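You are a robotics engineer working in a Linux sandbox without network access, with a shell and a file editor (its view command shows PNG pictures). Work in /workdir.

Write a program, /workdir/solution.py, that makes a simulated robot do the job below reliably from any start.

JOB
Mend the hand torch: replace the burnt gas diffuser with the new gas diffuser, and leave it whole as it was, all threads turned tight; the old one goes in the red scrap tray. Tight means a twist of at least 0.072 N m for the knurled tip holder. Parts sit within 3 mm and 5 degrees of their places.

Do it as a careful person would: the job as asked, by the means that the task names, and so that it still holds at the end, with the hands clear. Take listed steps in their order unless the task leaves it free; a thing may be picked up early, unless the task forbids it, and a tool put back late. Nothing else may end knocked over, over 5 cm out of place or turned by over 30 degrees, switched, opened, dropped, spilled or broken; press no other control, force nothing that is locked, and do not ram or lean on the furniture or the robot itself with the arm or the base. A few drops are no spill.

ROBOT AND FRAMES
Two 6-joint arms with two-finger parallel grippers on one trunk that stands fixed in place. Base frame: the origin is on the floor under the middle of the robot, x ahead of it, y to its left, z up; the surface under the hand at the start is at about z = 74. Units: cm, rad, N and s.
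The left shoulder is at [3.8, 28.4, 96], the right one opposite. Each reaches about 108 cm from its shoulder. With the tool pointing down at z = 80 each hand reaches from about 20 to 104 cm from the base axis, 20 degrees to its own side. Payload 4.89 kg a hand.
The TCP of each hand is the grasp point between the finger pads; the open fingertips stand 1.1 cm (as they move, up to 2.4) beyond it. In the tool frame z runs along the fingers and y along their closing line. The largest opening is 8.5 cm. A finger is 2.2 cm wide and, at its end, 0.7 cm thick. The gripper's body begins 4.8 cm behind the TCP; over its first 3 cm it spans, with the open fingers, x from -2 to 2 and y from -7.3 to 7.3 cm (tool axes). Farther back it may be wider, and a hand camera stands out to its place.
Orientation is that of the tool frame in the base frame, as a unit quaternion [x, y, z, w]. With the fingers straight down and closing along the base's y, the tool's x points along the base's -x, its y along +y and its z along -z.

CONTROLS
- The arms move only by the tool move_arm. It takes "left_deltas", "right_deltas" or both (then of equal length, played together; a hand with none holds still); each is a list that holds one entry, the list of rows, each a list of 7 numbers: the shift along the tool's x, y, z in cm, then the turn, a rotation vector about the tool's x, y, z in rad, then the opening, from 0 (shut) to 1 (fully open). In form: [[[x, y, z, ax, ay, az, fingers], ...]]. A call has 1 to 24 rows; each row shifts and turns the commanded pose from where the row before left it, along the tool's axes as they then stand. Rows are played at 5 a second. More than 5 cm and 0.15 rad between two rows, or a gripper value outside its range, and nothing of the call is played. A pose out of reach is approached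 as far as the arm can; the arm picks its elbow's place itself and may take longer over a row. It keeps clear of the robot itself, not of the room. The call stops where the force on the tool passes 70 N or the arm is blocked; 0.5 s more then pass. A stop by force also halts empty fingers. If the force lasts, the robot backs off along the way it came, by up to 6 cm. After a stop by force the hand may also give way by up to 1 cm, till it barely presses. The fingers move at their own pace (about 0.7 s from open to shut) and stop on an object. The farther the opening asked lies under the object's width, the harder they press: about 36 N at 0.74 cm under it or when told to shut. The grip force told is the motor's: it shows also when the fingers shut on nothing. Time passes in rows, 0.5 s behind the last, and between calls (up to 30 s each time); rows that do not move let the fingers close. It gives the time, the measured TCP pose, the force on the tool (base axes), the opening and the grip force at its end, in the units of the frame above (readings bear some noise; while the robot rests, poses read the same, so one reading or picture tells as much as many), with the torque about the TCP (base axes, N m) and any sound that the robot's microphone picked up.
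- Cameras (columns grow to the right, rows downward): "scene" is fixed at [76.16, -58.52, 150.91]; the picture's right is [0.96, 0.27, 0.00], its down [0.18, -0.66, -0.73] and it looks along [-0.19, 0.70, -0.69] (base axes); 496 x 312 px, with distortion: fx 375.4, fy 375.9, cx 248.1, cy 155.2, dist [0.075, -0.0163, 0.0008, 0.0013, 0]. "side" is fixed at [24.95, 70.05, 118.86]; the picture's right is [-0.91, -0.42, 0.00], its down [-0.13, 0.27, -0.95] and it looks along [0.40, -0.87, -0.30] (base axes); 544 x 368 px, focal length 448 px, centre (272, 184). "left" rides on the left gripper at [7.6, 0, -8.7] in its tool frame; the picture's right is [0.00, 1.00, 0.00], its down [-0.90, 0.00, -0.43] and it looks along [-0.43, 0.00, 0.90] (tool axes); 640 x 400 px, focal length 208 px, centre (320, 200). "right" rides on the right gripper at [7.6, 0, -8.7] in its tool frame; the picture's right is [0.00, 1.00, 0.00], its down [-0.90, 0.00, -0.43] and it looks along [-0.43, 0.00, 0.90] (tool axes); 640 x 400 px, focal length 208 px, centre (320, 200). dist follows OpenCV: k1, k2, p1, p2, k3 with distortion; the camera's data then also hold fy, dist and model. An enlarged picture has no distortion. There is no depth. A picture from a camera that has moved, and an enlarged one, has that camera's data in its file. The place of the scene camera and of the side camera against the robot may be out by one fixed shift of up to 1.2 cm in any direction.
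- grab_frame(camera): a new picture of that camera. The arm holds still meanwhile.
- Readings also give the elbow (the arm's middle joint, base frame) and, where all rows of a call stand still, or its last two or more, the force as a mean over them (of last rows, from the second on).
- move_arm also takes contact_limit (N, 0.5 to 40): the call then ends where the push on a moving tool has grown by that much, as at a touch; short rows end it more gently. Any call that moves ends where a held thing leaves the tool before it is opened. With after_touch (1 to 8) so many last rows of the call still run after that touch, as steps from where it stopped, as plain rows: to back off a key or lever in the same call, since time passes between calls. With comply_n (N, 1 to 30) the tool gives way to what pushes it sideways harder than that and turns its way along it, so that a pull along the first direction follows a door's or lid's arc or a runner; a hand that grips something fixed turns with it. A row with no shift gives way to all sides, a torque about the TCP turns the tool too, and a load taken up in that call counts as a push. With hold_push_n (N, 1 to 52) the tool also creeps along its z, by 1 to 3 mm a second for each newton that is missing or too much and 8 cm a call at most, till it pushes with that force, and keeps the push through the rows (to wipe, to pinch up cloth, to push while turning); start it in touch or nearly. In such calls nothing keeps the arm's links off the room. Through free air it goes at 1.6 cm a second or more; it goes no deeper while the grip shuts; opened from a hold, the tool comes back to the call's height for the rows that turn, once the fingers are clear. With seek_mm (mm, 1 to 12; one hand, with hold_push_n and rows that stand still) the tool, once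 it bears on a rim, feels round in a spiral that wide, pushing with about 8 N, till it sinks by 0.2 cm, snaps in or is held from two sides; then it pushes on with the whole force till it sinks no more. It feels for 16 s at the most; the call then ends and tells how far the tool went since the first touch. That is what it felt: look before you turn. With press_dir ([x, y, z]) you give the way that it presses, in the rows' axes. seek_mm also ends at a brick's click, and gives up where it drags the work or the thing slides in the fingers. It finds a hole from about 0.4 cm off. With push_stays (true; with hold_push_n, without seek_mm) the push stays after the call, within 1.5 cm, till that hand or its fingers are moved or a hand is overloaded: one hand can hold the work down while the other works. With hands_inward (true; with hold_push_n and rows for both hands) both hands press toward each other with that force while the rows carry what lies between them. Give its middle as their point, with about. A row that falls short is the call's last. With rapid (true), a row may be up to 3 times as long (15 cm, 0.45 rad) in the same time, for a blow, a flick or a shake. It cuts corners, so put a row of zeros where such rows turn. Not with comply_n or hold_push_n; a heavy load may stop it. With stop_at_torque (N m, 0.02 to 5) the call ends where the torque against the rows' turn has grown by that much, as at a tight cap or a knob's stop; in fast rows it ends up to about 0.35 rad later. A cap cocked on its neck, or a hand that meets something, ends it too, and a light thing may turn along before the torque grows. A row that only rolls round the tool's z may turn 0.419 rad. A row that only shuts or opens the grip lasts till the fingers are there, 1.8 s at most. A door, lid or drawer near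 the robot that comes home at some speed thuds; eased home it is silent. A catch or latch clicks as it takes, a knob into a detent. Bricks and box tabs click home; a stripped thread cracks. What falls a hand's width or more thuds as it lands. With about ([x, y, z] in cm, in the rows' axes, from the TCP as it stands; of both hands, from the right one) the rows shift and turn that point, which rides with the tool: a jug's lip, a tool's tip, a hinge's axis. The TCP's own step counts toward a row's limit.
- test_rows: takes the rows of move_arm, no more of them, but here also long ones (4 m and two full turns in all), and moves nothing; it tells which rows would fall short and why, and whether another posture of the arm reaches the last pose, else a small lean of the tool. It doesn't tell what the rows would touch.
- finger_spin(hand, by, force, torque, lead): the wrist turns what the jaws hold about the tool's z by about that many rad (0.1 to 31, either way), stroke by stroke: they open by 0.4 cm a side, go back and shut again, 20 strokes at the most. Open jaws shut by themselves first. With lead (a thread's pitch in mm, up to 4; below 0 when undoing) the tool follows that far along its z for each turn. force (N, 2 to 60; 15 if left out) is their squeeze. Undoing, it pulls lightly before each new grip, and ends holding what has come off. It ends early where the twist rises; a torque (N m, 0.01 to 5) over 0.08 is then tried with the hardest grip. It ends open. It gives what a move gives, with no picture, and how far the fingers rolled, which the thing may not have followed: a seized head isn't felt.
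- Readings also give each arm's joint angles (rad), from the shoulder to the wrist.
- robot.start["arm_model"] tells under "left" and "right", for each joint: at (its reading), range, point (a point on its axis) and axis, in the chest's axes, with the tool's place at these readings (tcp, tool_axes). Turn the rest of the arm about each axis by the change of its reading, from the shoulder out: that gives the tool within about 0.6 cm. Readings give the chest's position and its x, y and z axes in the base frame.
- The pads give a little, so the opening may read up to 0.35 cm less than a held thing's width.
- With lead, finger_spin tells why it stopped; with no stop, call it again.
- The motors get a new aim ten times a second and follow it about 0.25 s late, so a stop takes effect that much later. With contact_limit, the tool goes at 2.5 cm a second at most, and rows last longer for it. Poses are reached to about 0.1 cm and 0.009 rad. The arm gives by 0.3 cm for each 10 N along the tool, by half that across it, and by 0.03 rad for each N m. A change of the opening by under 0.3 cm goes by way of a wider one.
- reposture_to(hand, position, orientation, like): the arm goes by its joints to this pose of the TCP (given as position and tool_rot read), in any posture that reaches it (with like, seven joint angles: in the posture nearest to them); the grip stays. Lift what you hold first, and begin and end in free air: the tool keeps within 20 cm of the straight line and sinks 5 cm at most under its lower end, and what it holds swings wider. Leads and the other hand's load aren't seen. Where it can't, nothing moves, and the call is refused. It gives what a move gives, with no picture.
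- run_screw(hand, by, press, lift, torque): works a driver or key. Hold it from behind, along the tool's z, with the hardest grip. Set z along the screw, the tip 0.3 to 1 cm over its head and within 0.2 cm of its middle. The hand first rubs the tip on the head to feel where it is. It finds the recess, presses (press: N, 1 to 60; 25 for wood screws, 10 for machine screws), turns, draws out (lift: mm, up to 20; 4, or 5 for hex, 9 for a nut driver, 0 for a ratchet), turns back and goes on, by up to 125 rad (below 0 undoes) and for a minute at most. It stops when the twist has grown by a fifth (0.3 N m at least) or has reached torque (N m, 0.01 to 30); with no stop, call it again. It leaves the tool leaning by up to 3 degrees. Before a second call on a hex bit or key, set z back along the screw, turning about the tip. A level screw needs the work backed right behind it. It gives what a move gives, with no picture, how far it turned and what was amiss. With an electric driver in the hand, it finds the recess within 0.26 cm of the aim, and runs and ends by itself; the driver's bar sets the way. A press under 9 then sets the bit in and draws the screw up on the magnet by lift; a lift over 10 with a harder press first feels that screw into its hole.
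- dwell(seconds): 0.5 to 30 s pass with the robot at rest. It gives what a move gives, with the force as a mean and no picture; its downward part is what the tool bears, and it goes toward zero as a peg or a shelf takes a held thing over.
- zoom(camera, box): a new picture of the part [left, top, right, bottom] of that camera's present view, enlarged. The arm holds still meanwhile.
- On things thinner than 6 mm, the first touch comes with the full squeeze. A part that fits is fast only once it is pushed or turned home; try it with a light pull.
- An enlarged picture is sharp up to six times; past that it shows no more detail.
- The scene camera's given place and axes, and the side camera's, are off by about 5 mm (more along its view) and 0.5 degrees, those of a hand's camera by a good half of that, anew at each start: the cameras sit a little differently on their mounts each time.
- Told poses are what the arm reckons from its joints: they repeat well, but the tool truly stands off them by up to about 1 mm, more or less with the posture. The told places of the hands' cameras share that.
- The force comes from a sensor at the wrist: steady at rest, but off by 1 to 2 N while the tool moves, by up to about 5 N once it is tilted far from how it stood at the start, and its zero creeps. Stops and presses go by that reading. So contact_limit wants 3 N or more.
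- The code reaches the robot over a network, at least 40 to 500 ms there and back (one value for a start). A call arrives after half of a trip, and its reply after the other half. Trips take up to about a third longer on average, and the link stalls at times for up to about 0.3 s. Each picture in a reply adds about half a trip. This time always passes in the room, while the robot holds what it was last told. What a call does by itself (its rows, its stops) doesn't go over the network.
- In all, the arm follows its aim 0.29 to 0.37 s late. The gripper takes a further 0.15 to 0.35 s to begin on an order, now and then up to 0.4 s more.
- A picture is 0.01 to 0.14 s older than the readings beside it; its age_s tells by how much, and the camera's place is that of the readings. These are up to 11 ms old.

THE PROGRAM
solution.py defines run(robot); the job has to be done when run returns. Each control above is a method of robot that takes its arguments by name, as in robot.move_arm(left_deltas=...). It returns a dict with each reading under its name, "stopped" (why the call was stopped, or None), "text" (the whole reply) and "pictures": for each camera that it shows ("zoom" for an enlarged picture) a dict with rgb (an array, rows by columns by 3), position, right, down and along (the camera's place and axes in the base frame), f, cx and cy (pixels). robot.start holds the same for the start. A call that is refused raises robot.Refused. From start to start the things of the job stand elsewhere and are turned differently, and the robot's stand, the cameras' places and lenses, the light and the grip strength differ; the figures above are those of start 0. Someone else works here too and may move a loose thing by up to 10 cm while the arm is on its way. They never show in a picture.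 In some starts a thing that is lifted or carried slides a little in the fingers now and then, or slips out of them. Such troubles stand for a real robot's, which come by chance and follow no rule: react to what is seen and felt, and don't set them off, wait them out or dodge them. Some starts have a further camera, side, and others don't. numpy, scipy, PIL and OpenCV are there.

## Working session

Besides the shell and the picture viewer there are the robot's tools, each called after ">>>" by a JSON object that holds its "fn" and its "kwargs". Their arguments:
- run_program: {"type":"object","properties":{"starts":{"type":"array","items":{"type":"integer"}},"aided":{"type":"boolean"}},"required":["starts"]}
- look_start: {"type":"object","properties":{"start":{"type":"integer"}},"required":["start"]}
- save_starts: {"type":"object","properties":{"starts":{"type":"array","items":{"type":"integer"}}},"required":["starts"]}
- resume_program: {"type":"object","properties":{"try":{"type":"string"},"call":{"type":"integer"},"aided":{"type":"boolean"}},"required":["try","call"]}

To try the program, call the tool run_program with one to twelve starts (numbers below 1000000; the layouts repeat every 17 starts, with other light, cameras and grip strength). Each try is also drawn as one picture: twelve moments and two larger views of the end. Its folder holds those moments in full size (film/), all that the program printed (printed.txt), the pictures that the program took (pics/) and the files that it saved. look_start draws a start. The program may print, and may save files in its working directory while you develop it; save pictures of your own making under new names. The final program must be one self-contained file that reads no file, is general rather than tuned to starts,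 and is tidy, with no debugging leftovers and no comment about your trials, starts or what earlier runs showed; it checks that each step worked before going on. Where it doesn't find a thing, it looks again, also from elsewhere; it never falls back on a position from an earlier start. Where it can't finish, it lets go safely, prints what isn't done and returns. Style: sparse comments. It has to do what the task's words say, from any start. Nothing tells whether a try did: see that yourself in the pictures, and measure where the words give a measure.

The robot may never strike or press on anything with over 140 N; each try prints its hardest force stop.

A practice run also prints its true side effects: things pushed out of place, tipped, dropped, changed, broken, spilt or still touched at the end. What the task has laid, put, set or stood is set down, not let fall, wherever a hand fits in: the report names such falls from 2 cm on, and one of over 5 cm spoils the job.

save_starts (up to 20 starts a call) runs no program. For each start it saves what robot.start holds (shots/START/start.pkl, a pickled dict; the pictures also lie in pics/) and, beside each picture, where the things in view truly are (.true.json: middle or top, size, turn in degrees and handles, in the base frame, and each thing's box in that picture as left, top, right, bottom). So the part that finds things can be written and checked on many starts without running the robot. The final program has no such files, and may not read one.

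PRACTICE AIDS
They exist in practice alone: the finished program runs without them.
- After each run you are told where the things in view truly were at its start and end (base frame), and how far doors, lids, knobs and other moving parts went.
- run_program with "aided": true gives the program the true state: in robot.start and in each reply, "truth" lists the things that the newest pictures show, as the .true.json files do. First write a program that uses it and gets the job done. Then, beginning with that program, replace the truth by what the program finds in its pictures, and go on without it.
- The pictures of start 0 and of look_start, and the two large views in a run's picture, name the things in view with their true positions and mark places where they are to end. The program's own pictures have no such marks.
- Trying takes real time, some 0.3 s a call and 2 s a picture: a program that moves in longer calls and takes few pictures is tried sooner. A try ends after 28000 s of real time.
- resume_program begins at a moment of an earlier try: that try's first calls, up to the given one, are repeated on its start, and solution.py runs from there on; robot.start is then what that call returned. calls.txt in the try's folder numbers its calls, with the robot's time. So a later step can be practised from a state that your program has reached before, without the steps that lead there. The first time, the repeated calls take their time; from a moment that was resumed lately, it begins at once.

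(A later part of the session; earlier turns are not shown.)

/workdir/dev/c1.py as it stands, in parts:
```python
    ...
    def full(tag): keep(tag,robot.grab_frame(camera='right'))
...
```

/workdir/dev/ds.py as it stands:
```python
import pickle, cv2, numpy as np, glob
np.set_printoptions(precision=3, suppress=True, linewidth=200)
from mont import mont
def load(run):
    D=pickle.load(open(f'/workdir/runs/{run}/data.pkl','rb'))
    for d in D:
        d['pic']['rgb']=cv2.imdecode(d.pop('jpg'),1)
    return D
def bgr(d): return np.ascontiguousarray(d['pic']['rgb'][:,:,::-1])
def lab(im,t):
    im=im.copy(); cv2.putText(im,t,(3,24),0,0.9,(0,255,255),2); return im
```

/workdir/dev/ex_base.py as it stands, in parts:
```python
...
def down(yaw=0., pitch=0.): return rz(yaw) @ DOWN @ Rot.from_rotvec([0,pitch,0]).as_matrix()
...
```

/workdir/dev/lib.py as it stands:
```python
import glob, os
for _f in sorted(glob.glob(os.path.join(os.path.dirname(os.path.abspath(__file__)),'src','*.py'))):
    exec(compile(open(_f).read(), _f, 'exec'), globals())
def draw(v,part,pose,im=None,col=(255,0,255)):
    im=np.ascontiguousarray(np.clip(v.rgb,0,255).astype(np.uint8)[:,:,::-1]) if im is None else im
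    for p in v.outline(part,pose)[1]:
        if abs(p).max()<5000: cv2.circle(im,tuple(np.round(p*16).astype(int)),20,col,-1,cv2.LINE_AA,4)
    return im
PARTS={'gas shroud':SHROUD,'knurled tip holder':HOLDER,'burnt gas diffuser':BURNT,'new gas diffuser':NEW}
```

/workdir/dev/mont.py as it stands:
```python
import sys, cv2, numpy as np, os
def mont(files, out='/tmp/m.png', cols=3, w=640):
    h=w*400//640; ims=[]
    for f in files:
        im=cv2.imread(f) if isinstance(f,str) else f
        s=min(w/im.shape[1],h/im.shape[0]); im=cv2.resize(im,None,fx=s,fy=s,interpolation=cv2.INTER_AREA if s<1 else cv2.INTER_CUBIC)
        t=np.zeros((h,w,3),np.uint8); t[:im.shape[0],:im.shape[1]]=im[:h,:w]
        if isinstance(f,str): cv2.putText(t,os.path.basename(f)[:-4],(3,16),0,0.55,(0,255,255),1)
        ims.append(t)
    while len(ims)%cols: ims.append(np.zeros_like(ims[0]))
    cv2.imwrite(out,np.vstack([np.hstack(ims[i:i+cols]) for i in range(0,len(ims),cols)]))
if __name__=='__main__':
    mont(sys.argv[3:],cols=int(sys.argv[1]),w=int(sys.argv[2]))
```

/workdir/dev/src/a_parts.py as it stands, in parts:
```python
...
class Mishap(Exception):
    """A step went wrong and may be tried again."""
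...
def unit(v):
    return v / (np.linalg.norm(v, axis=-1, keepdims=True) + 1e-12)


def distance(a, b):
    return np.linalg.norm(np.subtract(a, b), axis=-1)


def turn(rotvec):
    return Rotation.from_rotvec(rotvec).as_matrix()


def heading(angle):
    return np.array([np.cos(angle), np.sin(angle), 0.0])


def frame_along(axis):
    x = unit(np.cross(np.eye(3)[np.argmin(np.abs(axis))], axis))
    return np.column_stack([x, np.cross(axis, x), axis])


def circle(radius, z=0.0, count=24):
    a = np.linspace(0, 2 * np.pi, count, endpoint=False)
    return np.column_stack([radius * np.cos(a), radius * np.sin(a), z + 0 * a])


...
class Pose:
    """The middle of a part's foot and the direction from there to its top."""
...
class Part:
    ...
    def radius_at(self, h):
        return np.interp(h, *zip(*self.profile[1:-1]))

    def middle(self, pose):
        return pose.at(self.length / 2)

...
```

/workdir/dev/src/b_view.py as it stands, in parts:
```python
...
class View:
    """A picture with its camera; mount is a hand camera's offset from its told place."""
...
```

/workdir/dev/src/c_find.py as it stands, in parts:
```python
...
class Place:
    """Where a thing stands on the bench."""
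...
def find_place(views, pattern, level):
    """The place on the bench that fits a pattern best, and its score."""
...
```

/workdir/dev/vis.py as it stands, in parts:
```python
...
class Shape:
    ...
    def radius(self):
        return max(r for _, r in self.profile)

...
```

View /tmp/m.png

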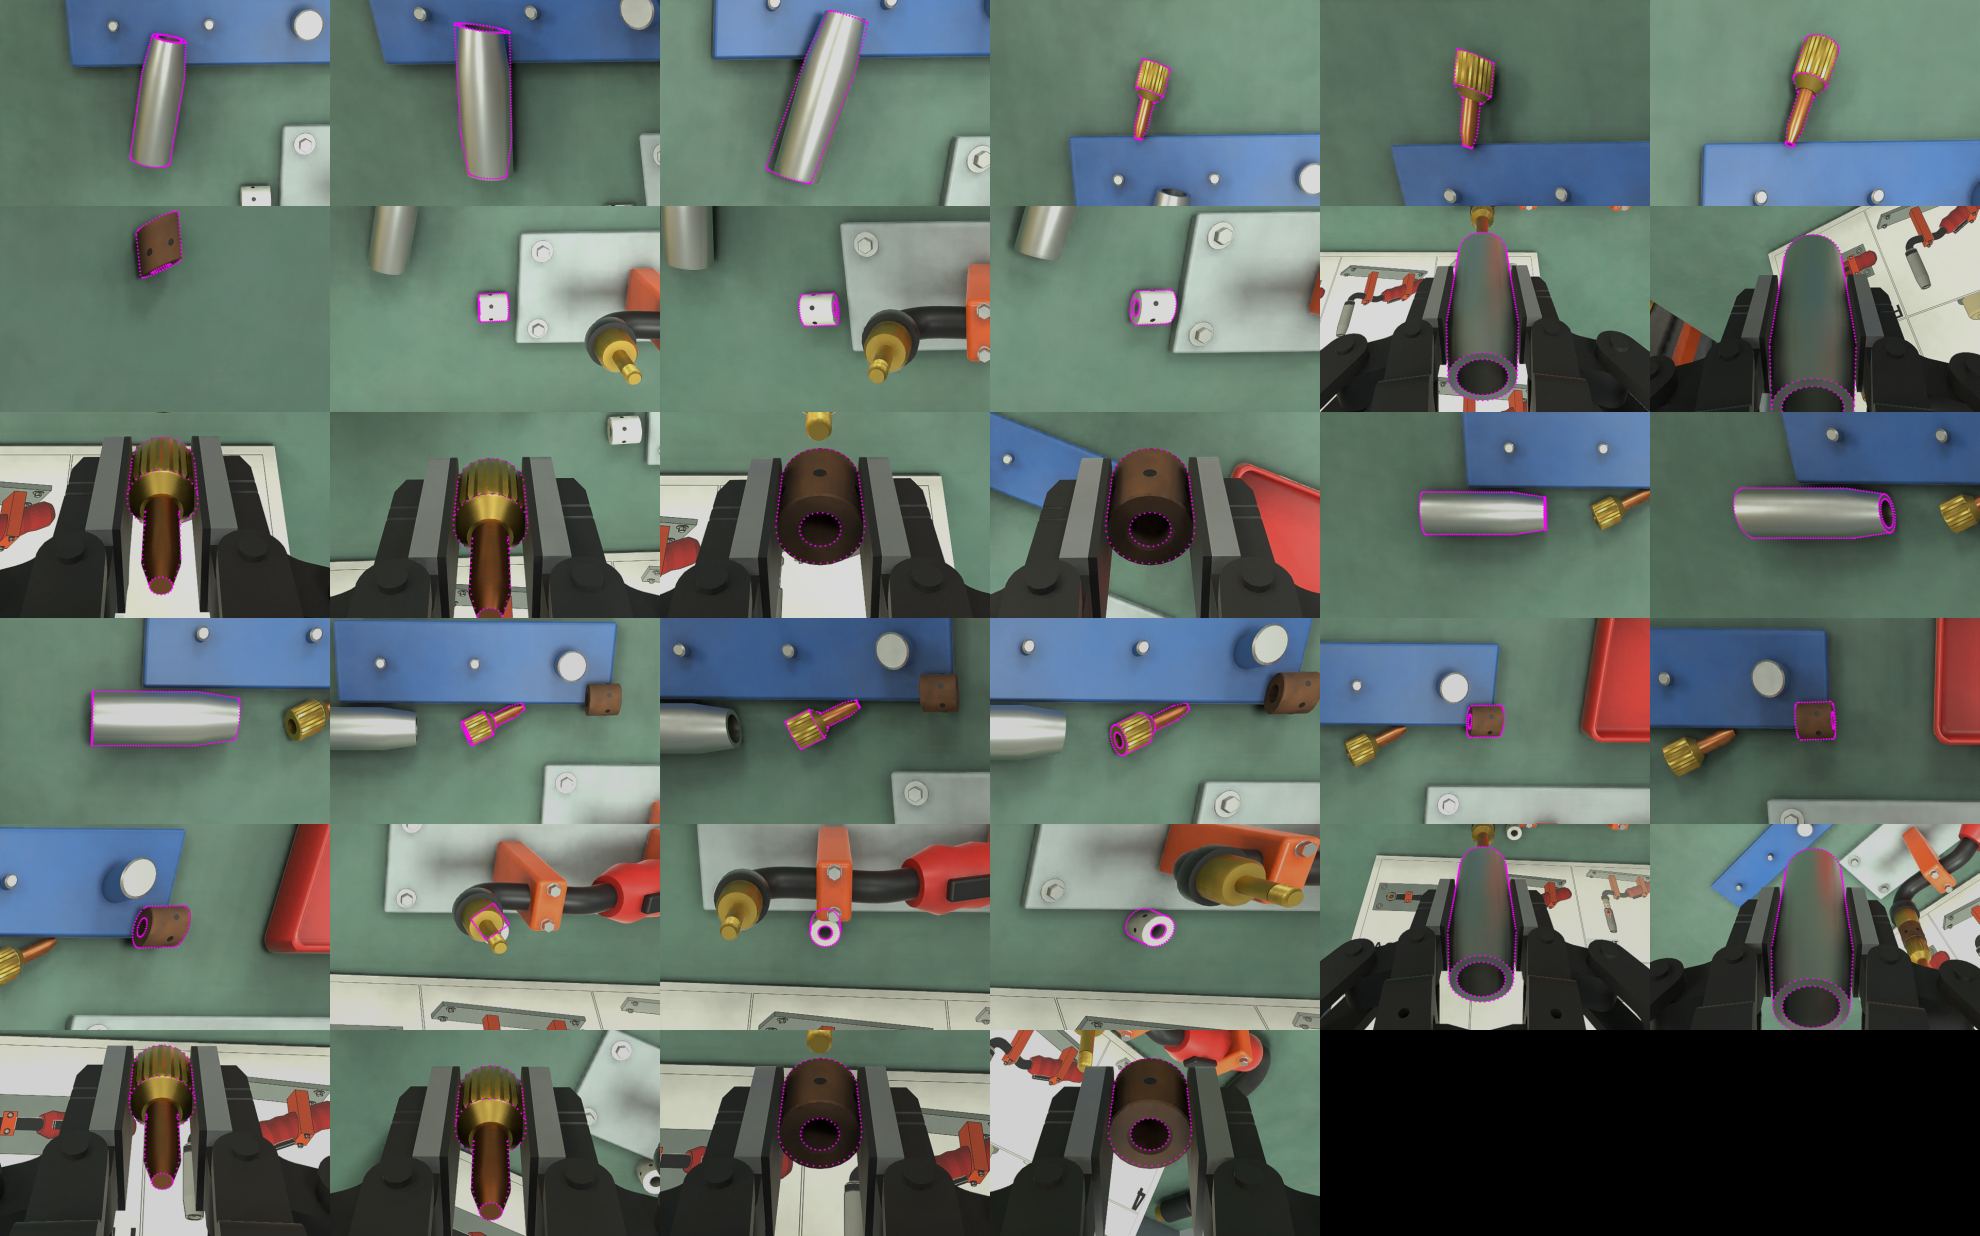

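```bash
cd /workdir/dev; cat > src/e_world.py <<'E'


# ---------------------------------------------------------------- what is in the way

@dataclass
class Solid:
    """A box, grown by a radius."""
    centre: np.ndarray
    axes: np.ndarray
    half: np.ndarray
    radius: float = 0.0


def block(place, u0, u1, w0, w1, h0, h1):
    low, high = np.array([[u0, w0, h0], [u1, w1, h1]], float)
    return Solid(place.to_base((low + high) / 2), turn(place.yaw * UP), (high - low) / 2)


def rod(a, b, radius):
    return Solid((a + b) / 2, frame_along(unit(b - a)), distance(a, b) / 2 * UP, radius)


def stud(place, u, w, top, radius):
    return rod(place.to_base([u, w, 0]), place.to_base([u, w, top - 0.6 * radius]), radius)


def cradle_solids(place):
    torch = [((0, 0, 11.5), (0, 0, 18.5), 1.4), ((0, 0, 10.6), (0, 0, 11), 1.45), ((0, 0, 9), (2, 0, 8), 0.85),
             ((2, 0, 8), (7, 0, 7.7), 0.85), ((9.5, 0, 6.8), (19, 0, 3.5), 1.9)]
    hose = [(19, 0, 3.5), (22, -1, 3), (28, -6, 1.5), (34, -12, 1.2), (43, -17, 1.2), (52, -32, 1.2)]
    rods = torch + [(a, b, 1.8) for a, b in zip(hose, hose[1:])]
    return ([block(place, -4, 19, -4, 4, 0, 0.6), block(place, 4, 6, -1.9, 1.9, 0, 9.9),
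             block(place, 14, 16, -2.9, 2.9, 0, 7.8)]
            + [stud(place, u, w, 1.2, 0.55) for u, w in product((-2.8, 17.8), (-2.8, 2.8))]
            + [rod(place.to_base(a), place.to_base(b), radius) for a, b, radius in rods])


def tray_solids(place):
    return ([block(place, -6, 6, -4.5, 4.5, 0, 0.4)]
            + [block(place, u - 0.15, u + 0.15, -4.5, 4.5, 0, 2.5) for u in (-5.85, 5.85)]
            + [block(place, -6, 6, w - 0.15, w + 0.15, 0, 2.5) for w in (-4.35, 4.35)])


def peg_plate_solids(place):
    return [block(place, -9, 9, -2.5, 2.5, 0, 0.8), stud(place, 6, 0, 2.8, 1.0),
            stud(place, 0, 0, 1.8, 0.3), stud(place, -6, 0, 1.8, 0.3)]


def leaflet_solids(place):
    back = np.cross([0, 1, 0], LEAFLET_FACE)
    axes = turn(place.yaw * UP) @ np.column_stack([back, [0, 1, 0], LEAFLET_FACE])
    return [Solid(place.to_base(14.85 * LEAFLET_FACE + 6 * back), axes, np.array([6, 21, 14.85]), 0.2)]


def part_solids(part, pose):
    if part is HOLDER:
        return [rod(pose.at(0.5), pose.at(1.2), part.radius), rod(pose.at(1.5), pose.at(3.9), 0.4)]
    return [rod(pose.at(0.6 * part.radius), pose.at(part.length - 0.6 * part.radius), part.radius)]


def gaps(solids, points):
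    """The distance from each point to the nearest solid, negative inside one."""
    least = np.full(np.shape(points)[:-1], np.inf)
    for solid in solids:
        over = np.abs((points - solid.centre) @ solid.axes) - solid.half
        gap = np.linalg.norm(np.maximum(over, 0), axis=-1) + np.minimum(over.max(axis=-1), 0)
        least = np.minimum(least, gap - solid.radius)
    return least


def in_sight(solids, eye, points, margin=0.0):
    """Whether the lines from eye to the points are free, leaving out their last 1.5 cm."""
    steps = np.geomspace(1.5, 30, 24).reshape(-1, *[1] * np.ndim(points))
    return (gaps(solids, points + steps * unit(eye - points)) > margin * np.minimum(steps[..., 0] / 6, 1)).all(axis=0)


# ---------------------------------------------------------------- the shape of the hand

CAMERA = np.array([7.65, 0, -8.68])
CAMERA_AXES = np.column_stack([[0, 1, 0], [-0.9025, 0, -0.4307], [-0.4307, 0, 0.9025]])
FULL_OPENING = 8.5


@dataclass
class Stance:
    """A pose of the tool: fingers down, turned by yaw, then tipped round the closing line by pitch."""
    position: np.ndarray
    yaw: float = 0.0
    pitch: float = 0.0

    @property
    def axes(self):
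        cy, sy, cp, sp = np.cos(self.yaw), np.sin(self.yaw), np.cos(self.pitch), np.sin(self.pitch)
        return np.array([[-cy * cp, -sy, -cy * sp], [-sy * cp, cy, -sy * sp], [sp, 0, -cp]])

    def moved(self, shift):
        return Stance(self.position + shift, self.yaw, self.pitch)

    def at_height(self, z):
        return self.moved((z - self.position[2]) * UP)

    def to_base(self, pose):
        return Pose(self.position + self.axes @ pose.foot, self.axes @ pose.axis)

    def to_tool(self, pose):
        return Pose((pose.foot - self.position) @ self.axes, pose.axis @ self.axes)

    def toward(self, goal, step):
        """Even steps from here to the goal, none longer than step."""
        a, b = (np.array([*s.position, s.yaw, s.pitch]) for s in (self, goal))
        count = int(max(distance(a[:3], b[:3]) / step, distance(a[3:], b[3:]) / 0.135)) + 1
        return [Stance(x[:3], *x[3:]) for x in np.linspace(a, b, count + 1)[1:]]


def fingertip(opening):
    """How far the fingertips stand beyond the TCP."""
    return float(np.interp(opening, [0, 2, 4, 6, 8.5], [2.4, 2.38, 2.2, 1.85, 1.1]))


def hand_balls(opening):
    """The gripper and its camera as balls (x, y, z, radius) in the tool frame, with some room to spare."""
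    half, tip = opening / 2, fingertip(opening)
    balls = [(x, half + 0.38, tip - back, 0.38) for x in (-0.72, 0, 0.72) for back in (0.38, 1.1, 1.8, 2.5, 3.2)]
    balls += [(x, half + 0.9, tip - back, 0.55) for x in (-0.35, 0.35) for back in (1.1, 1.9, 2.7, 3.4)]
    for y, z in np.linspace((half + 2.4, tip - 4.2), (5.6 + 0.1 * opening, -6.6 - 0.17 * opening), 6):
        balls += [(x, y, z, 1.25) for x in (-0.5, 0.5)]
    for y, z in np.linspace((half + 0.7, tip - 4.6), (1.3, -7.5), 5):
        balls += [(x, y, z, 0.9) for x in (-1.3, 0, 1.3)]
    balls += [(0, 1, -6.5, 2.0), (0, 3, -8, 2.3)]
    balls += [(x, -y, z, r) for x, y, z, r in balls]
    balls += [(*point, 1.7) for point in circle(2.7, -10.5, 8)] + [(0, 0, z, 4.7) for z in (-12.5, -15, -17.5, -20)]
    return np.array(balls + [(-4.3, 0, -9.3, 2.3), (-4.3, 0, -11, 2.3), (8.5, 0, -10, 2.8), (5.5, 0, -11.3, 1.8)])


def part_balls(part, pose):
    heights = np.linspace(0.6 * part.radius, part.length - 0.6 * part.radius, int(part.length) + 1)
    return np.column_stack([pose.at(heights), part.radius_at(heights)])


@dataclass
class Space:
    """The solids round an arm whose first joint stands at the point shoulder."""
    solids: list
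    shoulder: np.ndarray

    def wrist(self, stance):
        """The wrist as balls, or None if the arm cannot take the stance with room in its joints."""
        along = stance.axes[:, 2]
        centre = stance.position - 24.2 * along
        dx, dy, _ = centre - self.shoulder
        bearing = np.arctan2(dy, dx) - np.arcsin(13.4 / max(np.hypot(dx, dy), 14))
        side = heading(bearing + np.pi / 2)
        knuckle = centre + 10 * unit(np.cross(side, along))
        forearm = knuckle - 12.7 * side
        if abs(stance.yaw - bearing) > 2.6 or abs(side @ along) > 0.85 or not 25 < distance(forearm, self.shoulder) < 78:
            return None
        points = np.vstack([np.linspace(centre, knuckle, 3), np.linspace(knuckle + 2 * side, forearm - 2 * side, 4)])
        return np.column_stack([points, np.full(len(points), 6.0)])

    def clearance(self, stances, balls):
        """The least gap between the solids and the balls that ride on the tool."""
        placed = []
        for stance in stances:
            wrist = self.wrist(stance)
            if wrist is None:
                return -np.inf
            placed += [wrist, np.column_stack([stance.position + balls[:, :3] @ stance.axes.T, balls[:, 3]])]
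        placed = np.vstack(placed)
        return float(np.min(gaps(self.solids, placed[:, :3]) - placed[:, 3]))

    def route(self, start, goal, balls):
        """Corners from start to goal: straight if that is free, or else over the top."""
        def room(a, b):
            return self.clearance([a] + a.toward(b, 1.5), balls)

        if room(start, goal) > 1.5:
            return [goal]
        ends = [min(self.clearance([end], balls) - 0.3, 0.5) for end in (start, goal)]
        routes = []
        for z in max(start.position[2], goal.position[2]) + np.array([0, 3, 6, 10, 15, 21, 28]):
            a, b = start.at_height(z), goal.at_height(z)
            spare = min(room(a, b) - 1.5, room(start, a) - ends[0], room(b, goal) - ends[1])
            if spare >= 0:
                return [a, b, goal]
            routes.append((spare, [a, b, goal]))
        spare, corners = max(routes, key=lambda item: item[0])
        if spare < -1.2:
            raise Mishap("there is no free way for the hand")
        return corners
E
cat > src/f_plan.py <<'E'


# ---------------------------------------------------------------- choosing grasps

STEEPEST = 0.96
APPROACH = 6.0


@dataclass
class Grasp:
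    """How to take a part, and which way up it can be set down afterwards."""
    stance: Stance
    width: float
    opening: float
    retreat: np.ndarray
    up: np.ndarray
    stands: bool
    score: float

    @property
    def from_top(self):
        return self.stands and abs(self.up[0]) < 0.1


def pitch_for(up):
    """The pitch at which a direction of the tool frame points upward."""
    return float(np.arctan2(up[0], -up[2]))


def depth_below_middle(part, axis, up):
    rise = min(abs(axis @ up), 1.0)
    return rise * part.length / 2 + np.sqrt(1 - rise ** 2) * part.radius


def place_pads(solids, part, pose, axes, up, width, opening, endwise):
    """The TCP at which the pads cover most of the grip and reach below nothing, with that cover."""
    if endwise:
        zone = part.middle(pose) + np.outer(np.linspace(-0.4, 0.4, 9), axes[:, 2])
    else:
        zone = pose.at(np.linspace(*part.grip, 15))
    centre, tip = zone.mean(axis=0), fingertip(width)
    offsets = np.array(list(product(np.arange(-10, 11) * 0.1, [0], tip - np.arange(1, 25) * 0.1)))
    local = (zone - centre) @ axes + offsets[:, None]
    covered = (np.abs(local[..., 0]) < 0.95) & (local[..., 2] < tip - 0.1) & (local[..., 2] > tip - 3.5)
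    cover = covered.mean(axis=1) * distance(zone[0], zone[-1])
    corners = np.array(list(product((-1.1, 0, 1.1), np.outer((-1, 1), (width / 2, opening / 2 + 0.75)).flat, [tip])))
    corners = centre + (corners - offsets[:, None]) @ axes.T
    over_next_floor = (corners - part.middle(pose)) @ (axes @ up) + depth_below_middle(part, pose.axis @ axes, up)
    free = (gaps(solids, corners).min(axis=1) > 0.15) & (over_next_floor.min(axis=1) > 0.2)
    best = np.argmax(free * (1 + cover - 0.1 * distance(offsets, [0, 0, tip - 1.6])))
    return centre - axes @ offsets[best], cover[best] * free[best]


def grasp_directions(part, pose):
    """(yaw, pitch, endwise) for the ways in which the fingers can close on a part."""
    pitches = (0, 0.26, -0.26, 0.52, -0.52, 0.79, -0.79)
    if abs(pose.axis[2]) > 0.97:
        return product(np.radians(range(-165, 196, 15)), pitches, [False])
    along = np.arctan2(pose.axis[1], pose.axis[0])
    return [(along + k * np.pi / 2, pitch, k % 2 == 1) for k in range(-4, 5) for pitch in pitches]


def attitudes(part, held_axis, tool_up):
    """(merit, up in the tool frame, whether it then stands) for the ways to set a held part down."""
    across = unit(np.cross(held_axis, [0, 1, 0])) if abs(held_axis[1]) < 0.5 else tool_up
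    ways = [(2, across, False), (2, -across, False), (0, -held_axis, False), (5, held_axis, True)]
    ways = [way for way in ways if abs(way[1][1]) < 0.5 and abs(pitch_for(way[1])) < STEEPEST]
    return [(0, up, stands) for _, up, stands in ways] if part is BURNT else ways


def plan_grasp(space, part, pose, yaw_now):
    """The best free grasp, or None. From the top is best, then one that lets the part be stood up."""
    near = [solid for solid in space.solids if gaps([solid], part.middle(pose)) < 7]
    options = []
    for yaw, pitch, endwise in grasp_directions(part, pose):
        stance = Stance(part.middle(pose), yaw, pitch)
        if space.wrist(stance) is not None:
            for merit, up, stands in attitudes(part, pose.axis @ stance.axes, stance.axes[2]):
                merit += 2 * (stands and abs(up[0]) < 0.1) - 1.5 * endwise
                merit -= 0.5 * abs(pitch) + 0.5 * abs(pitch_for(up)) + 0.1 * abs(yaw - yaw_now)
                options.append((merit, stance, endwise, up, stands))
    best = None
    for merit, stance, endwise, up, stands in sorted(options, key=lambda option: -option[0]):
        if best and merit + 1.7 < best.score:
            break
        width = part.length if endwise else part.width
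        for spare in (1.6, 0.7):
            opening = min(width + spare, FULL_OPENING)
            position, cover = place_pads(near, part, pose, stance.axes, up, width, opening, endwise)
            stance = Stance(position, stance.yaw, stance.pitch)
            balls = np.vstack([hand_balls(opening), hand_balls(width)])
            if cover < 0.45 or space.clearance([stance], balls) < 0.1:
                continue
            room, retreat = max(((space.clearance([stance.moved(way * d) for d in (0, 1, 2, 3, 4.5, APPROACH)], balls), way)
                                 for way in (UP, -stance.axes[:, 2])), key=lambda item: item[0])
            aside = Space(space.solids[1:], space.shoulder).clearance([stance], balls)
            score = merit + 0.6 * min(aside, 1.5) + 0.5 * min(cover, 1.2) + 0.2 * (spare > 1)
            if room >= 0.1 and (best is None or score > best.score):
                best = Grasp(stance, width, opening, retreat, up, stands, score)
    return best
E
cat > t_plan.py <<'E'
from ds import *
from lib import *
from t_truth import truth_of
import time
for i in range(17):
    s=pickle.load(open(f'/workdir/shots/{i}/start.pkl','rb')); T=truth_of(i)
    V=[View(s['pictures'][c]) for c in ('left','right')]
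    S=np.array(T['gas shroud']['centre'])*[1,1,0]+[0,0,74]
    L=find_place(V,LEAFLET,74.)[0]
    sol=[block(Place(74*UP,0),0,200,-200,200,-10,0)]+cradle_solids(Place(S,np.pi/2))+tray_solids(Place(np.array(T['red scrap tray']['top'])-.4*UP,np.pi/2))+peg_plate_solids(Place(S+[-10.6,-9,0],np.pi/2))+leaflet_solids(L)
    sp=Space(sol,np.array([6,-42,96.]))
    t=T['new gas diffuser']; C=np.array(t['centre']); ax=UP if t['tilt']==0 else np.array([0,-1.,0]); C[2]+=.08*(t['tilt']>0)
    t0=time.time(); g=plan_grasp(sp,NEW,Pose(C-ax,ax),0.)
    print(i,g and (g.stance.position-C,round(g.stance.yaw,2),g.stance.pitch,g.opening,g.retreat,g.up,g.stands,g.from_top,round(g.score,2)),round(time.time()-t0,1))
    if i in (0,1,5):
        rng=np.random.default_rng(0); 
        for part in (HOLDER,NEW,SHROUD):
            res=[];t0=time.time()
            while len(res)<40:
                m=S+[rng.uniform(-9,9),rng.uniform(-8,14),0]; ax=heading(rng.uniform(0,6.3))
                m[2]=74+part.radius+(.6 if abs(m[0]-S[0])<4 and m[1]-S[1]>-4 else 0)
                pose=Pose(m-part.length/2*ax,ax); b=part_balls(part,pose)
                if (gaps(sol,b[:,:3])-b[:,3]).min()<-.02: continue
                g=plan_grasp(sp,part,pose,0.); res.append('-' if g is None else 'S' if g.stands else 'E' if g.width==part.length else 'L')
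                if g is None: print('     none',part.name,m-S,ax)
            print('   ',part.name,''.join(sorted(res)),round((time.time()-t0)/40,2))
E
cat > t_truth.py <<'E'
import glob,json
def truth_of(i):
    T={}
    for f in glob.glob(f'/workdir/shots/{i}/pics/*.true.json'):
        for t in json.load(open(f))['things']: T[t['name']]=t
    return T
E
python3 t_plan.py
```

```text
0 (array([-0.   ,  0.   ,  1.656]), np.float64(0.26), 0, 3.55, array([0., 0., 1.]), array([ 0.,  0., -1.]), True, np.True_, np.float64(8.67)) 0.1
     none tip holder [1.919 8.049 1.44 ] [-0.96  -0.279  0.   ]
     none tip holder [-0.255 11.569  1.44 ] [ 0.922 -0.388  0.   ]
     none tip holder [-1.073 13.001  1.44 ] [-1.    -0.008  0.   ]
     none tip holder [-1.536  8.159  1.44 ] [-0.23  -0.973  0.   ]
     none tip holder [5.803 2.56  0.84 ] [0.107 0.994 0.   ]
     none tip holder [0.701 1.741 1.44 ] [ 0.914 -0.406  0.   ]
     none tip holder [5.575 4.33  0.84 ] [-0.244  0.97   0.   ]
     none tip holder [-1.568  9.999  1.44 ] [-0.693 -0.721  0.   ]
     none tip holder [ 1.691 10.662  1.44 ] [0.609 0.793 0.   ]
     none tip holder [5.809 1.138 0.84 ] [ 0.493 -0.87   0.   ]
     none tip holder [-1.88  12.026  1.44 ] [-0.923 -0.385  0.   ]
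    tip holder -----------EEEEEEELLLLLLLLLLLLLLLLLLLLLL 0.17
     none new gas diffuser [-5.625  6.796  0.98 ] [0.335 0.942 0.   ]
     none new gas diffuser [5.546 2.755 0.98 ] [ 0.999 -0.054  0.   ]
     none new gas diffuser [-0.337  9.898  1.58 ] [-0.792 -0.61   0.   ]
     none new gas diffuser [ 2.792 12.101  1.58 ] [0.917 0.4   0.   ]
     none new gas diffuser [-1.393 11.306  1.58 ] [0.854 0.52  0.   ]
     none new gas diffuser [3.752 9.361 1.58 ] [ 0.317 -0.948  0.   ]
     none new gas diffuser [3.807 4.519 1.58 ] [ 0.472 -0.882  0.   ]
     none new gas diffuser [0.579 9.891 1.58 ] [ 1.    -0.002  0.   ]
     none new gas diffuser [-5.569 10.985  0.98 ] [-0.915 -0.402  0.   ]
     none new gas diffuser [-0.279 11.774  1.58 ] [0.857 0.516 0.   ]
     none new gas diffuser [5.206 4.25  0.98 ] [0.169 0.986 0.   ]
     none new gas diffuser [3.902 6.213 1.58 ] [-0.758 -0.652  0.   ]
    new gas diffuser ------------EEEEEEELLLLLLLLLLLLLLSSSSSSS 0.16
     none gas shroud [0.357 1.388 1.96 ] [0.967 0.253 0.   ]
     none gas shroud [ 0.562 10.506  1.96 ] [-0.997  0.076  0.   ]
     none gas shroud [ 3.809 10.57   1.96 ] [-0.428 -0.904  0.   ]
     none gas shroud [-1.296 10.546  1.96 ] [0.872 0.49  0.   ]
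     none gas shroud [-1.085  9.018  1.96 ] [-1.    -0.014  0.   ]
     none gas shroud [-0.493 11.7    1.96 ] [-0.97   0.243  0.   ]
     none gas shroud [-1.283 10.418  1.96 ] [0.996 0.091 0.   ]
     none gas shroud [-0.6   10.258  1.96 ] [-0.987 -0.158  0.   ]
     none gas shroud [-1.89  9.38  1.96] [-0.978  0.211  0.   ]
    gas shroud ---------EEEEEEEEEELLLLLLLLLLLLLLLSSSSSS 0.18
1 (array([0.3  , 0.   , 1.656]), np.float64(0.0), 0, 3.55, array([0., 0., 1.]), array([ 0.,  0., -1.]), True, np.True_, np.float64(7.92)) 0.2
     none tip holder [1.919 8.049 1.44 ] [-0.96  -0.279  0.   ]
     none tip holder [3.392 0.556 1.44 ] [0.659 0.752 0.   ]
     none tip holder [3.987 3.558 1.44 ] [-0.374  0.927  0.   ]
     none tip holder [-0.255 11.569  1.44 ] [ 0.922 -0.388  0.   ]
     none tip holder [ 1.697 -0.566  1.44 ] [-0.781  0.624  0.   ]
     none tip holder [-1.073 13.001  1.44 ] [-1.    -0.008  0.   ]
     none tip holder [8.081 2.121 0.84 ] [ 0.061 -0.998  0.   ]
     none tip holder [-1.536  8.159  1.44 ] [-0.23  -0.973  0.   ]
     none tip holder [5.803 2.56  0.84 ] [0.107 0.994 0.   ]
     none tip holder [0.701 1.741 1.44 ] [ 0.914 -0.406  0.   ]
     none tip holder [5.575 4.33  0.84 ] [-0.244  0.97   0.   ]
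     none tip holder [-1.568  9.999  1.44 ] [-0.693 -0.721  0.   ]
     none tip holder [ 1.691 10.662  1.44 ] [0.609 0.793 0.   ]
     none tip holder [5.809 1.138 0.84 ] [ 0.493 -0.87   0.   ]
     none tip holder [ 7.988 -5.21   0.84 ] [ 0.671 -0.741  0.   ]
     none tip holder [6.864 3.236 0.84 ] [-0.563  0.826  0.   ]
     none tip holder [ 8.909 -1.049  0.84 ] [0.407 0.913 0.   ]
     none tip holder [-1.88  12.026  1.44 ] [-0.923 -0.385  0.   ]
    tip holder ------------------EEEEEEEELLLLLLLLLLLLLL 0.19
     none new gas diffuser [8.609 4.977 0.98 ] [-0.429  0.903  0.   ]
     none new gas diffuser [-5.625  6.796  0.98 ] [0.335 0.942 0.   ]
     none new gas diffuser [6.723 2.391 0.98 ] [ 0.861 -0.509  0.   ]
     none new gas diffuser [2.413 2.925 1.58 ] [0.515 0.857 0.   ]
     none new gas diffuser [5.546 2.755 0.98 ] [ 0.999 -0.054  0.   ]
     none new gas diffuser [-0.337  9.898  1.58 ] [-0.792 -0.61   0.   ]
     none new gas diffuser [ 2.792 12.101  1.58 ] [0.917 0.4   0.   ]
     none new gas diffuser [-1.393 11.306  1.58 ] [0.854 0.52  0.   ]
     none new gas diffuser [3.752 9.361 1.58 ] [ 0.317 -0.948  0.   ]
     none new gas diffuser [8.532 3.081 0.98 ] [ 0.034 -0.999  0.   ]
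     none new gas diffuser [7.808 7.049 0.98 ] [ 0.46  -0.888  0.   ]
     none new gas diffuser [7.142 4.833 0.98 ] [0.968 0.251 0.   ]
     none new gas diffuser [3.807 4.519 1.58 ] [ 0.472 -0.882  0.   ]
     none new gas diffuser [0.579 9.891 1.58 ] [ 1.    -0.002  0.   ]
     none new gas diffuser [-5.569 10.985  0.98 ] [-0.915 -0.402  0.   ]
     none new gas diffuser [-0.279 11.774  1.58 ] [0.857 0.516 0.   ]
     none new gas diffuser [5.206 4.25  0.98 ] [0.169 0.986 0.   ]
     none new gas diffuser [3.902 6.213 1.58 ] [-0.758 -0.652  0.   ]
     none new gas diffuser [ 7.22  -0.482  0.98 ] [0.065 0.998 0.   ]
    new gas diffuser -------------------EEEEEELLLLLLLLLLLSSSS 0.18
     none gas shroud [0.357 1.388 1.96 ] [0.967 0.253 0.   ]
     none gas shroud [6.993 5.893 1.36 ] [-0.624  0.781  0.   ]
     none gas shroud [2.249 1.107 1.96 ] [-0.747 -0.665  0.   ]
     none gas shroud [ 0.562 10.506  1.96 ] [-0.997  0.076  0.   ]
     none gas shroud [ 3.809 10.57   1.96 ] [-0.428 -0.904  0.   ]
     none gas shroud [1.049 0.52  1.96 ] [-0.705 -0.71   0.   ]
     none gas shroud [-1.296 10.546  1.96 ] [0.872 0.49  0.   ]
     none gas shroud [-1.085  9.018  1.96 ] [-1.    -0.014  0.   ]
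     none gas shroud [3.91  2.659 1.96 ] [1.    0.014 0.   ]
     none gas shroud [-0.493 11.7    1.96 ] [-0.97   0.243  0.   ]
     none gas shroud [6.333 6.304 1.36 ] [-0.156  0.988  0.   ]
     none gas shroud [-1.283 10.418  1.96 ] [0.996 0.091 0.   ]
     none gas shroud [3.928 0.767 1.96 ] [-1.    -0.002  0.   ]
     none gas shroud [-0.6   10.258  1.96 ] [-0.987 -0.158  0.   ]
     none gas shroud [-1.89  9.38  1.96] [-0.978  0.211  0.   ]
     none gas shroud [-1.7   11.122  1.96 ] [-0.929  0.371  0.   ]
     none gas shroud [7.363 0.875 1.36 ] [ 0.44  -0.898  0.   ]
     none gas shroud [ 1.154 -3.792  1.96 ] [ 0.117 -0.993  0.   ]
     none gas shroud [6.009 8.812 1.36 ] [0.039 0.999 0.   ]
     none gas shroud [ 3.281 10.533  1.96 ] [-0.88  -0.475  0.   ]
     none gas shroud [ 1.213 -0.196  1.96 ] [-0.965  0.263  0.   ]
     none gas shroud [3.712 6.977 1.96 ] [ 0.123 -0.992  0.   ]
     none gas shroud [7.917 5.84  1.36 ] [0.152 0.988 0.   ]
    gas shroud -----------------------EEEEEELLLLLLLSSSS 0.21
2 (array([ 0.   , -0.   ,  1.656]), np.float64(0.26), 0, 3.55, array([0., 0., 1.]), array([ 0.,  0., -1.]), True, np.True_, np.float64(8.28)) 0.5
3 (array([ 0.   , -1.725,  1.676]), np.float64(-1.57), 0.79, 3.55, array([0., 0., 1.]), array([-0.704, -0.   , -0.71 ]), True, np.False_, np.float64(5.54)) 0.0
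4 (array([0.   , 0.   , 1.656]), np.float64(-1.31), 0, 3.55, array([0., 0., 1.]), array([ 0.,  0., -1.]), True, np.True_, np.float64(7.96)) 0.3
5 (array([0.   , 0.   , 1.656]), np.float64(0.0), 0, 3.55, array([0., 0., 1.]), array([ 0.,  0., -1.]), True, np.True_, np.float64(8.7)) 0.0
     none tip holder [1.919 8.049 1.44 ] [-0.96  -0.279  0.   ]
     none tip holder [3.392 0.556 1.44 ] [0.659 0.752 0.   ]
     none tip holder [3.987 3.558 1.44 ] [-0.374  0.927  0.   ]
     none tip holder [-0.255 11.569  1.44 ] [ 0.922 -0.388  0.   ]
     none tip holder [ 1.697 -0.566  1.44 ] [-0.781  0.624  0.   ]
     none tip holder [-1.073 13.001  1.44 ] [-1.    -0.008  0.   ]
     none tip holder [-1.536  8.159  1.44 ] [-0.23  -0.973  0.   ]
     none tip holder [5.803 2.56  0.84 ] [0.107 0.994 0.   ]
     none tip holder [0.701 1.741 1.44 ] [ 0.914 -0.406  0.   ]
     none tip holder [5.575 4.33  0.84 ] [-0.244  0.97   0.   ]
     none tip holder [-1.568  9.999  1.44 ] [-0.693 -0.721  0.   ]
     none tip holder [ 1.691 10.662  1.44 ] [0.609 0.793 0.   ]
     none tip holder [5.809 1.138 0.84 ] [ 0.493 -0.87   0.   ]
     none tip holder [-1.88  12.026  1.44 ] [-0.923 -0.385  0.   ]
     none tip holder [ 4.066 -6.069  0.84 ] [-0.795  0.607  0.   ]
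     none tip holder [2.413 2.925 1.44 ] [0.515 0.857 0.   ]
     none tip holder [-5.707 13.186  0.84 ] [ 0.327 -0.945  0.   ]
     none tip holder [-0.337  9.898  1.44 ] [-0.792 -0.61   0.   ]
     none tip holder [ 2.792 12.101  1.44 ] [0.917 0.4   0.   ]
     none tip holder [-1.393 11.306  1.44 ] [0.854 0.52  0.   ]
     none tip holder [3.752 9.361 1.44 ] [ 0.317 -0.948  0.   ]
     none tip holder [-2.478  1.184  1.44 ] [-0.964 -0.266  0.   ]
    tip holder ----------------------EEEEEEELLLLLLLLLLL 0.23
     none new gas diffuser [ 3.668 10.064  1.58 ] [ 0.995 -0.098  0.   ]
     none new gas diffuser [3.807 4.519 1.58 ] [ 0.472 -0.882  0.   ]
     none new gas diffuser [0.579 9.891 1.58 ] [ 1.    -0.002  0.   ]
     none new gas diffuser [-5.569 10.985  0.98 ] [-0.915 -0.402  0.   ]
     none new gas diffuser [-0.279 11.774  1.58 ] [0.857 0.516 0.   ]
     none new gas diffuser [ 3.146 -0.018  1.58 ] [-0.486  0.874  0.   ]
     none new gas diffuser [5.206 4.25  0.98 ] [0.169 0.986 0.   ]
     none new gas diffuser [3.902 6.213 1.58 ] [-0.758 -0.652  0.   ]
     none new gas diffuser [0.357 1.388 1.58 ] [0.967 0.253 0.   ]
     none new gas diffuser [-5.508 12.791  0.98 ] [0.52  0.854 0.   ]
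     none new gas diffuser [ 6.337 10.087  0.98 ] [-0.78   0.626  0.   ]
     none new gas diffuser [-0.598 10.128  1.58 ] [-0.411 -0.911  0.   ]
     none new gas diffuser [ 4.468 -6.093  0.98 ] [-0.897  0.443  0.   ]
     none new gas diffuser [3.094 8.731 1.58 ] [0.77  0.638 0.   ]
     none new gas diffuser [2.249 1.107 1.58 ] [-0.747 -0.665  0.   ]
     none new gas diffuser [3.492 4.881 1.58 ] [-0.095 -0.995  0.   ]
     none new gas diffuser [0.36  2.183 1.58 ] [-0.234  0.972  0.   ]
     none new gas diffuser [-5.481 13.38   0.98 ] [-0.465 -0.885  0.   ]
     none new gas diffuser [ 0.562 10.506  1.58 ] [-0.997  0.076  0.   ]
     none new gas diffuser [ 3.809 10.57   1.58 ] [-0.428 -0.904  0.   ]
     none new gas diffuser [0.108 9.941 1.58 ] [0.202 0.979 0.   ]
    new gas diffuser ---------------------EEEEEELLLLLLLLLLLLS 0.19
     none gas shroud [1.049 0.52  1.96 ] [-0.705 -0.71   0.   ]
     none gas shroud [-1.296 10.546  1.96 ] [0.872 0.49  0.   ]
     none gas shroud [-1.085  9.018  1.96 ] [-1.    -0.014  0.   ]
     none gas shroud [-0.493 11.7    1.96 ] [-0.97   0.243  0.   ]
     none gas shroud [-1.283 10.418  1.96 ] [0.996 0.091 0.   ]
     none gas shroud [-0.6   10.258  1.96 ] [-0.987 -0.158  0.   ]
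     none gas shroud [-1.89  9.38  1.96] [-0.978  0.211  0.   ]
     none gas shroud [-1.7   11.122  1.96 ] [-0.929  0.371  0.   ]
     none gas shroud [ 1.154 -3.792  1.96 ] [ 0.117 -0.993  0.   ]
     none gas shroud [6.009 8.812 1.36 ] [0.039 0.999 0.   ]
     none gas shroud [ 3.281 10.533  1.96 ] [-0.88  -0.475  0.   ]
     none gas shroud [ 1.213 -0.196  1.96 ] [-0.965  0.263  0.   ]
     none gas shroud [3.712 6.977 1.96 ] [ 0.123 -0.992  0.   ]
     none gas shroud [3.327 0.081 1.96 ] [ 0.855 -0.519  0.   ]
     none gas shroud [ 2.552 -0.413  1.96 ] [-0.927 -0.376  0.   ]
     none gas shroud [-2.863 10.142  1.96 ] [-0.961  0.276  0.   ]
     none gas shroud [3.344 8.975 1.96 ] [-0.808  0.589  0.   ]
     none gas shroud [0.843 0.139 1.96 ] [-0.781 -0.625  0.   ]
     none gas shroud [-0.855  9.375  1.96 ] [ 0.886 -0.463  0.   ]
     none gas shroud [2.634 8.46  1.96 ] [0.95  0.312 0.   ]
     none gas shroud [3.705 7.292 1.96 ] [-0.928  0.372  0.   ]
     none gas shroud [1.315 9.027 1.96 ] [ 0.614 -0.79   0.   ]
     none gas shroud [1.468 9.889 1.96 ] [0.641 0.767 0.   ]
     none gas shroud [ 3.455 11.863  1.96 ] [-0.832 -0.555  0.   ]
     none gas shroud [-3.845  9.697  1.96 ] [0.38  0.925 0.   ]
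    gas shroud -------------------------EELLLLLLLLLLSSS 0.24
6 (array([-0.   ,  0.   ,  1.656]), np.float64(-0.79), 0, 3.55, array([0., 0., 1.]), array([ 0.,  0., -1.]), True, np.True_, np.float64(8.34)) 0.3
7 (array([-0.29 ,  0.078,  1.656]), np.float64(-0.26), 0, 3.55, array([0., 0., 1.]), array([ 0.,  0., -1.]), True, np.True_, np.float64(7.93)) 0.5
8 (array([ 0.   , -0.   ,  1.656]), np.float64(0.0), 0, 3.55, array([0., 0., 1.]), array([ 0.,  0., -1.]), True, np.True_, np.float64(8.7)) 0.0
9 (array([ 0.   , -0.   ,  1.656]), np.float64(0.0), 0, 3.55, array([0., 0., 1.]), array([ 0.,  0., -1.]), True, np.True_, np.float64(8.7)) 0.0
10 (array([ 0.   , -0.   ,  1.656]), np.float64(0.0), 0, 3.55, array([0., 0., 1.]), array([ 0.,  0., -1.]), True, np.True_, np.float64(8.7)) 0.0
11 (array([ 0.   , -0.   ,  1.656]), np.float64(0.0), 0, 3.55, array([0., 0., 1.]), array([ 0.,  0., -1.]), True, np.True_, np.float64(8.58)) 0.2
12 (array([ 0.   , -0.   ,  1.656]), np.float64(1.05), 0, 3.55, array([0., 0., 1.]), array([ 0.,  0., -1.]), True, np.True_, np.float64(8.37)) 0.3
13 (array([ 0.212, -0.212,  1.656]), np.float64(-0.79), 0, 3.55, array([0., 0., 1.]), array([ 0.,  0., -1.]), True, np.True_, np.float64(7.89)) 0.4
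14 (array([ 0.   , -0.   ,  1.656]), np.float64(0.52), 0, 3.55, array([0., 0., 1.]), array([ 0.,  0., -1.]), True, np.True_, np.float64(8.6)) 0.1
15 (array([-0.   ,  0.   ,  1.656]), np.float64(0.0), 0, 3.55, array([0., 0., 1.]), array([ 0.,  0., -1.]), True, np.True_, np.float64(8.7)) 0.0
16 (array([-0.   ,  0.   ,  1.656]), np.float64(0.0), 0, 3.55, array([0., 0., 1.]), array([ 0.,  0., -1.]), True, np.True_, np.float64(8.7)) 0.0
```

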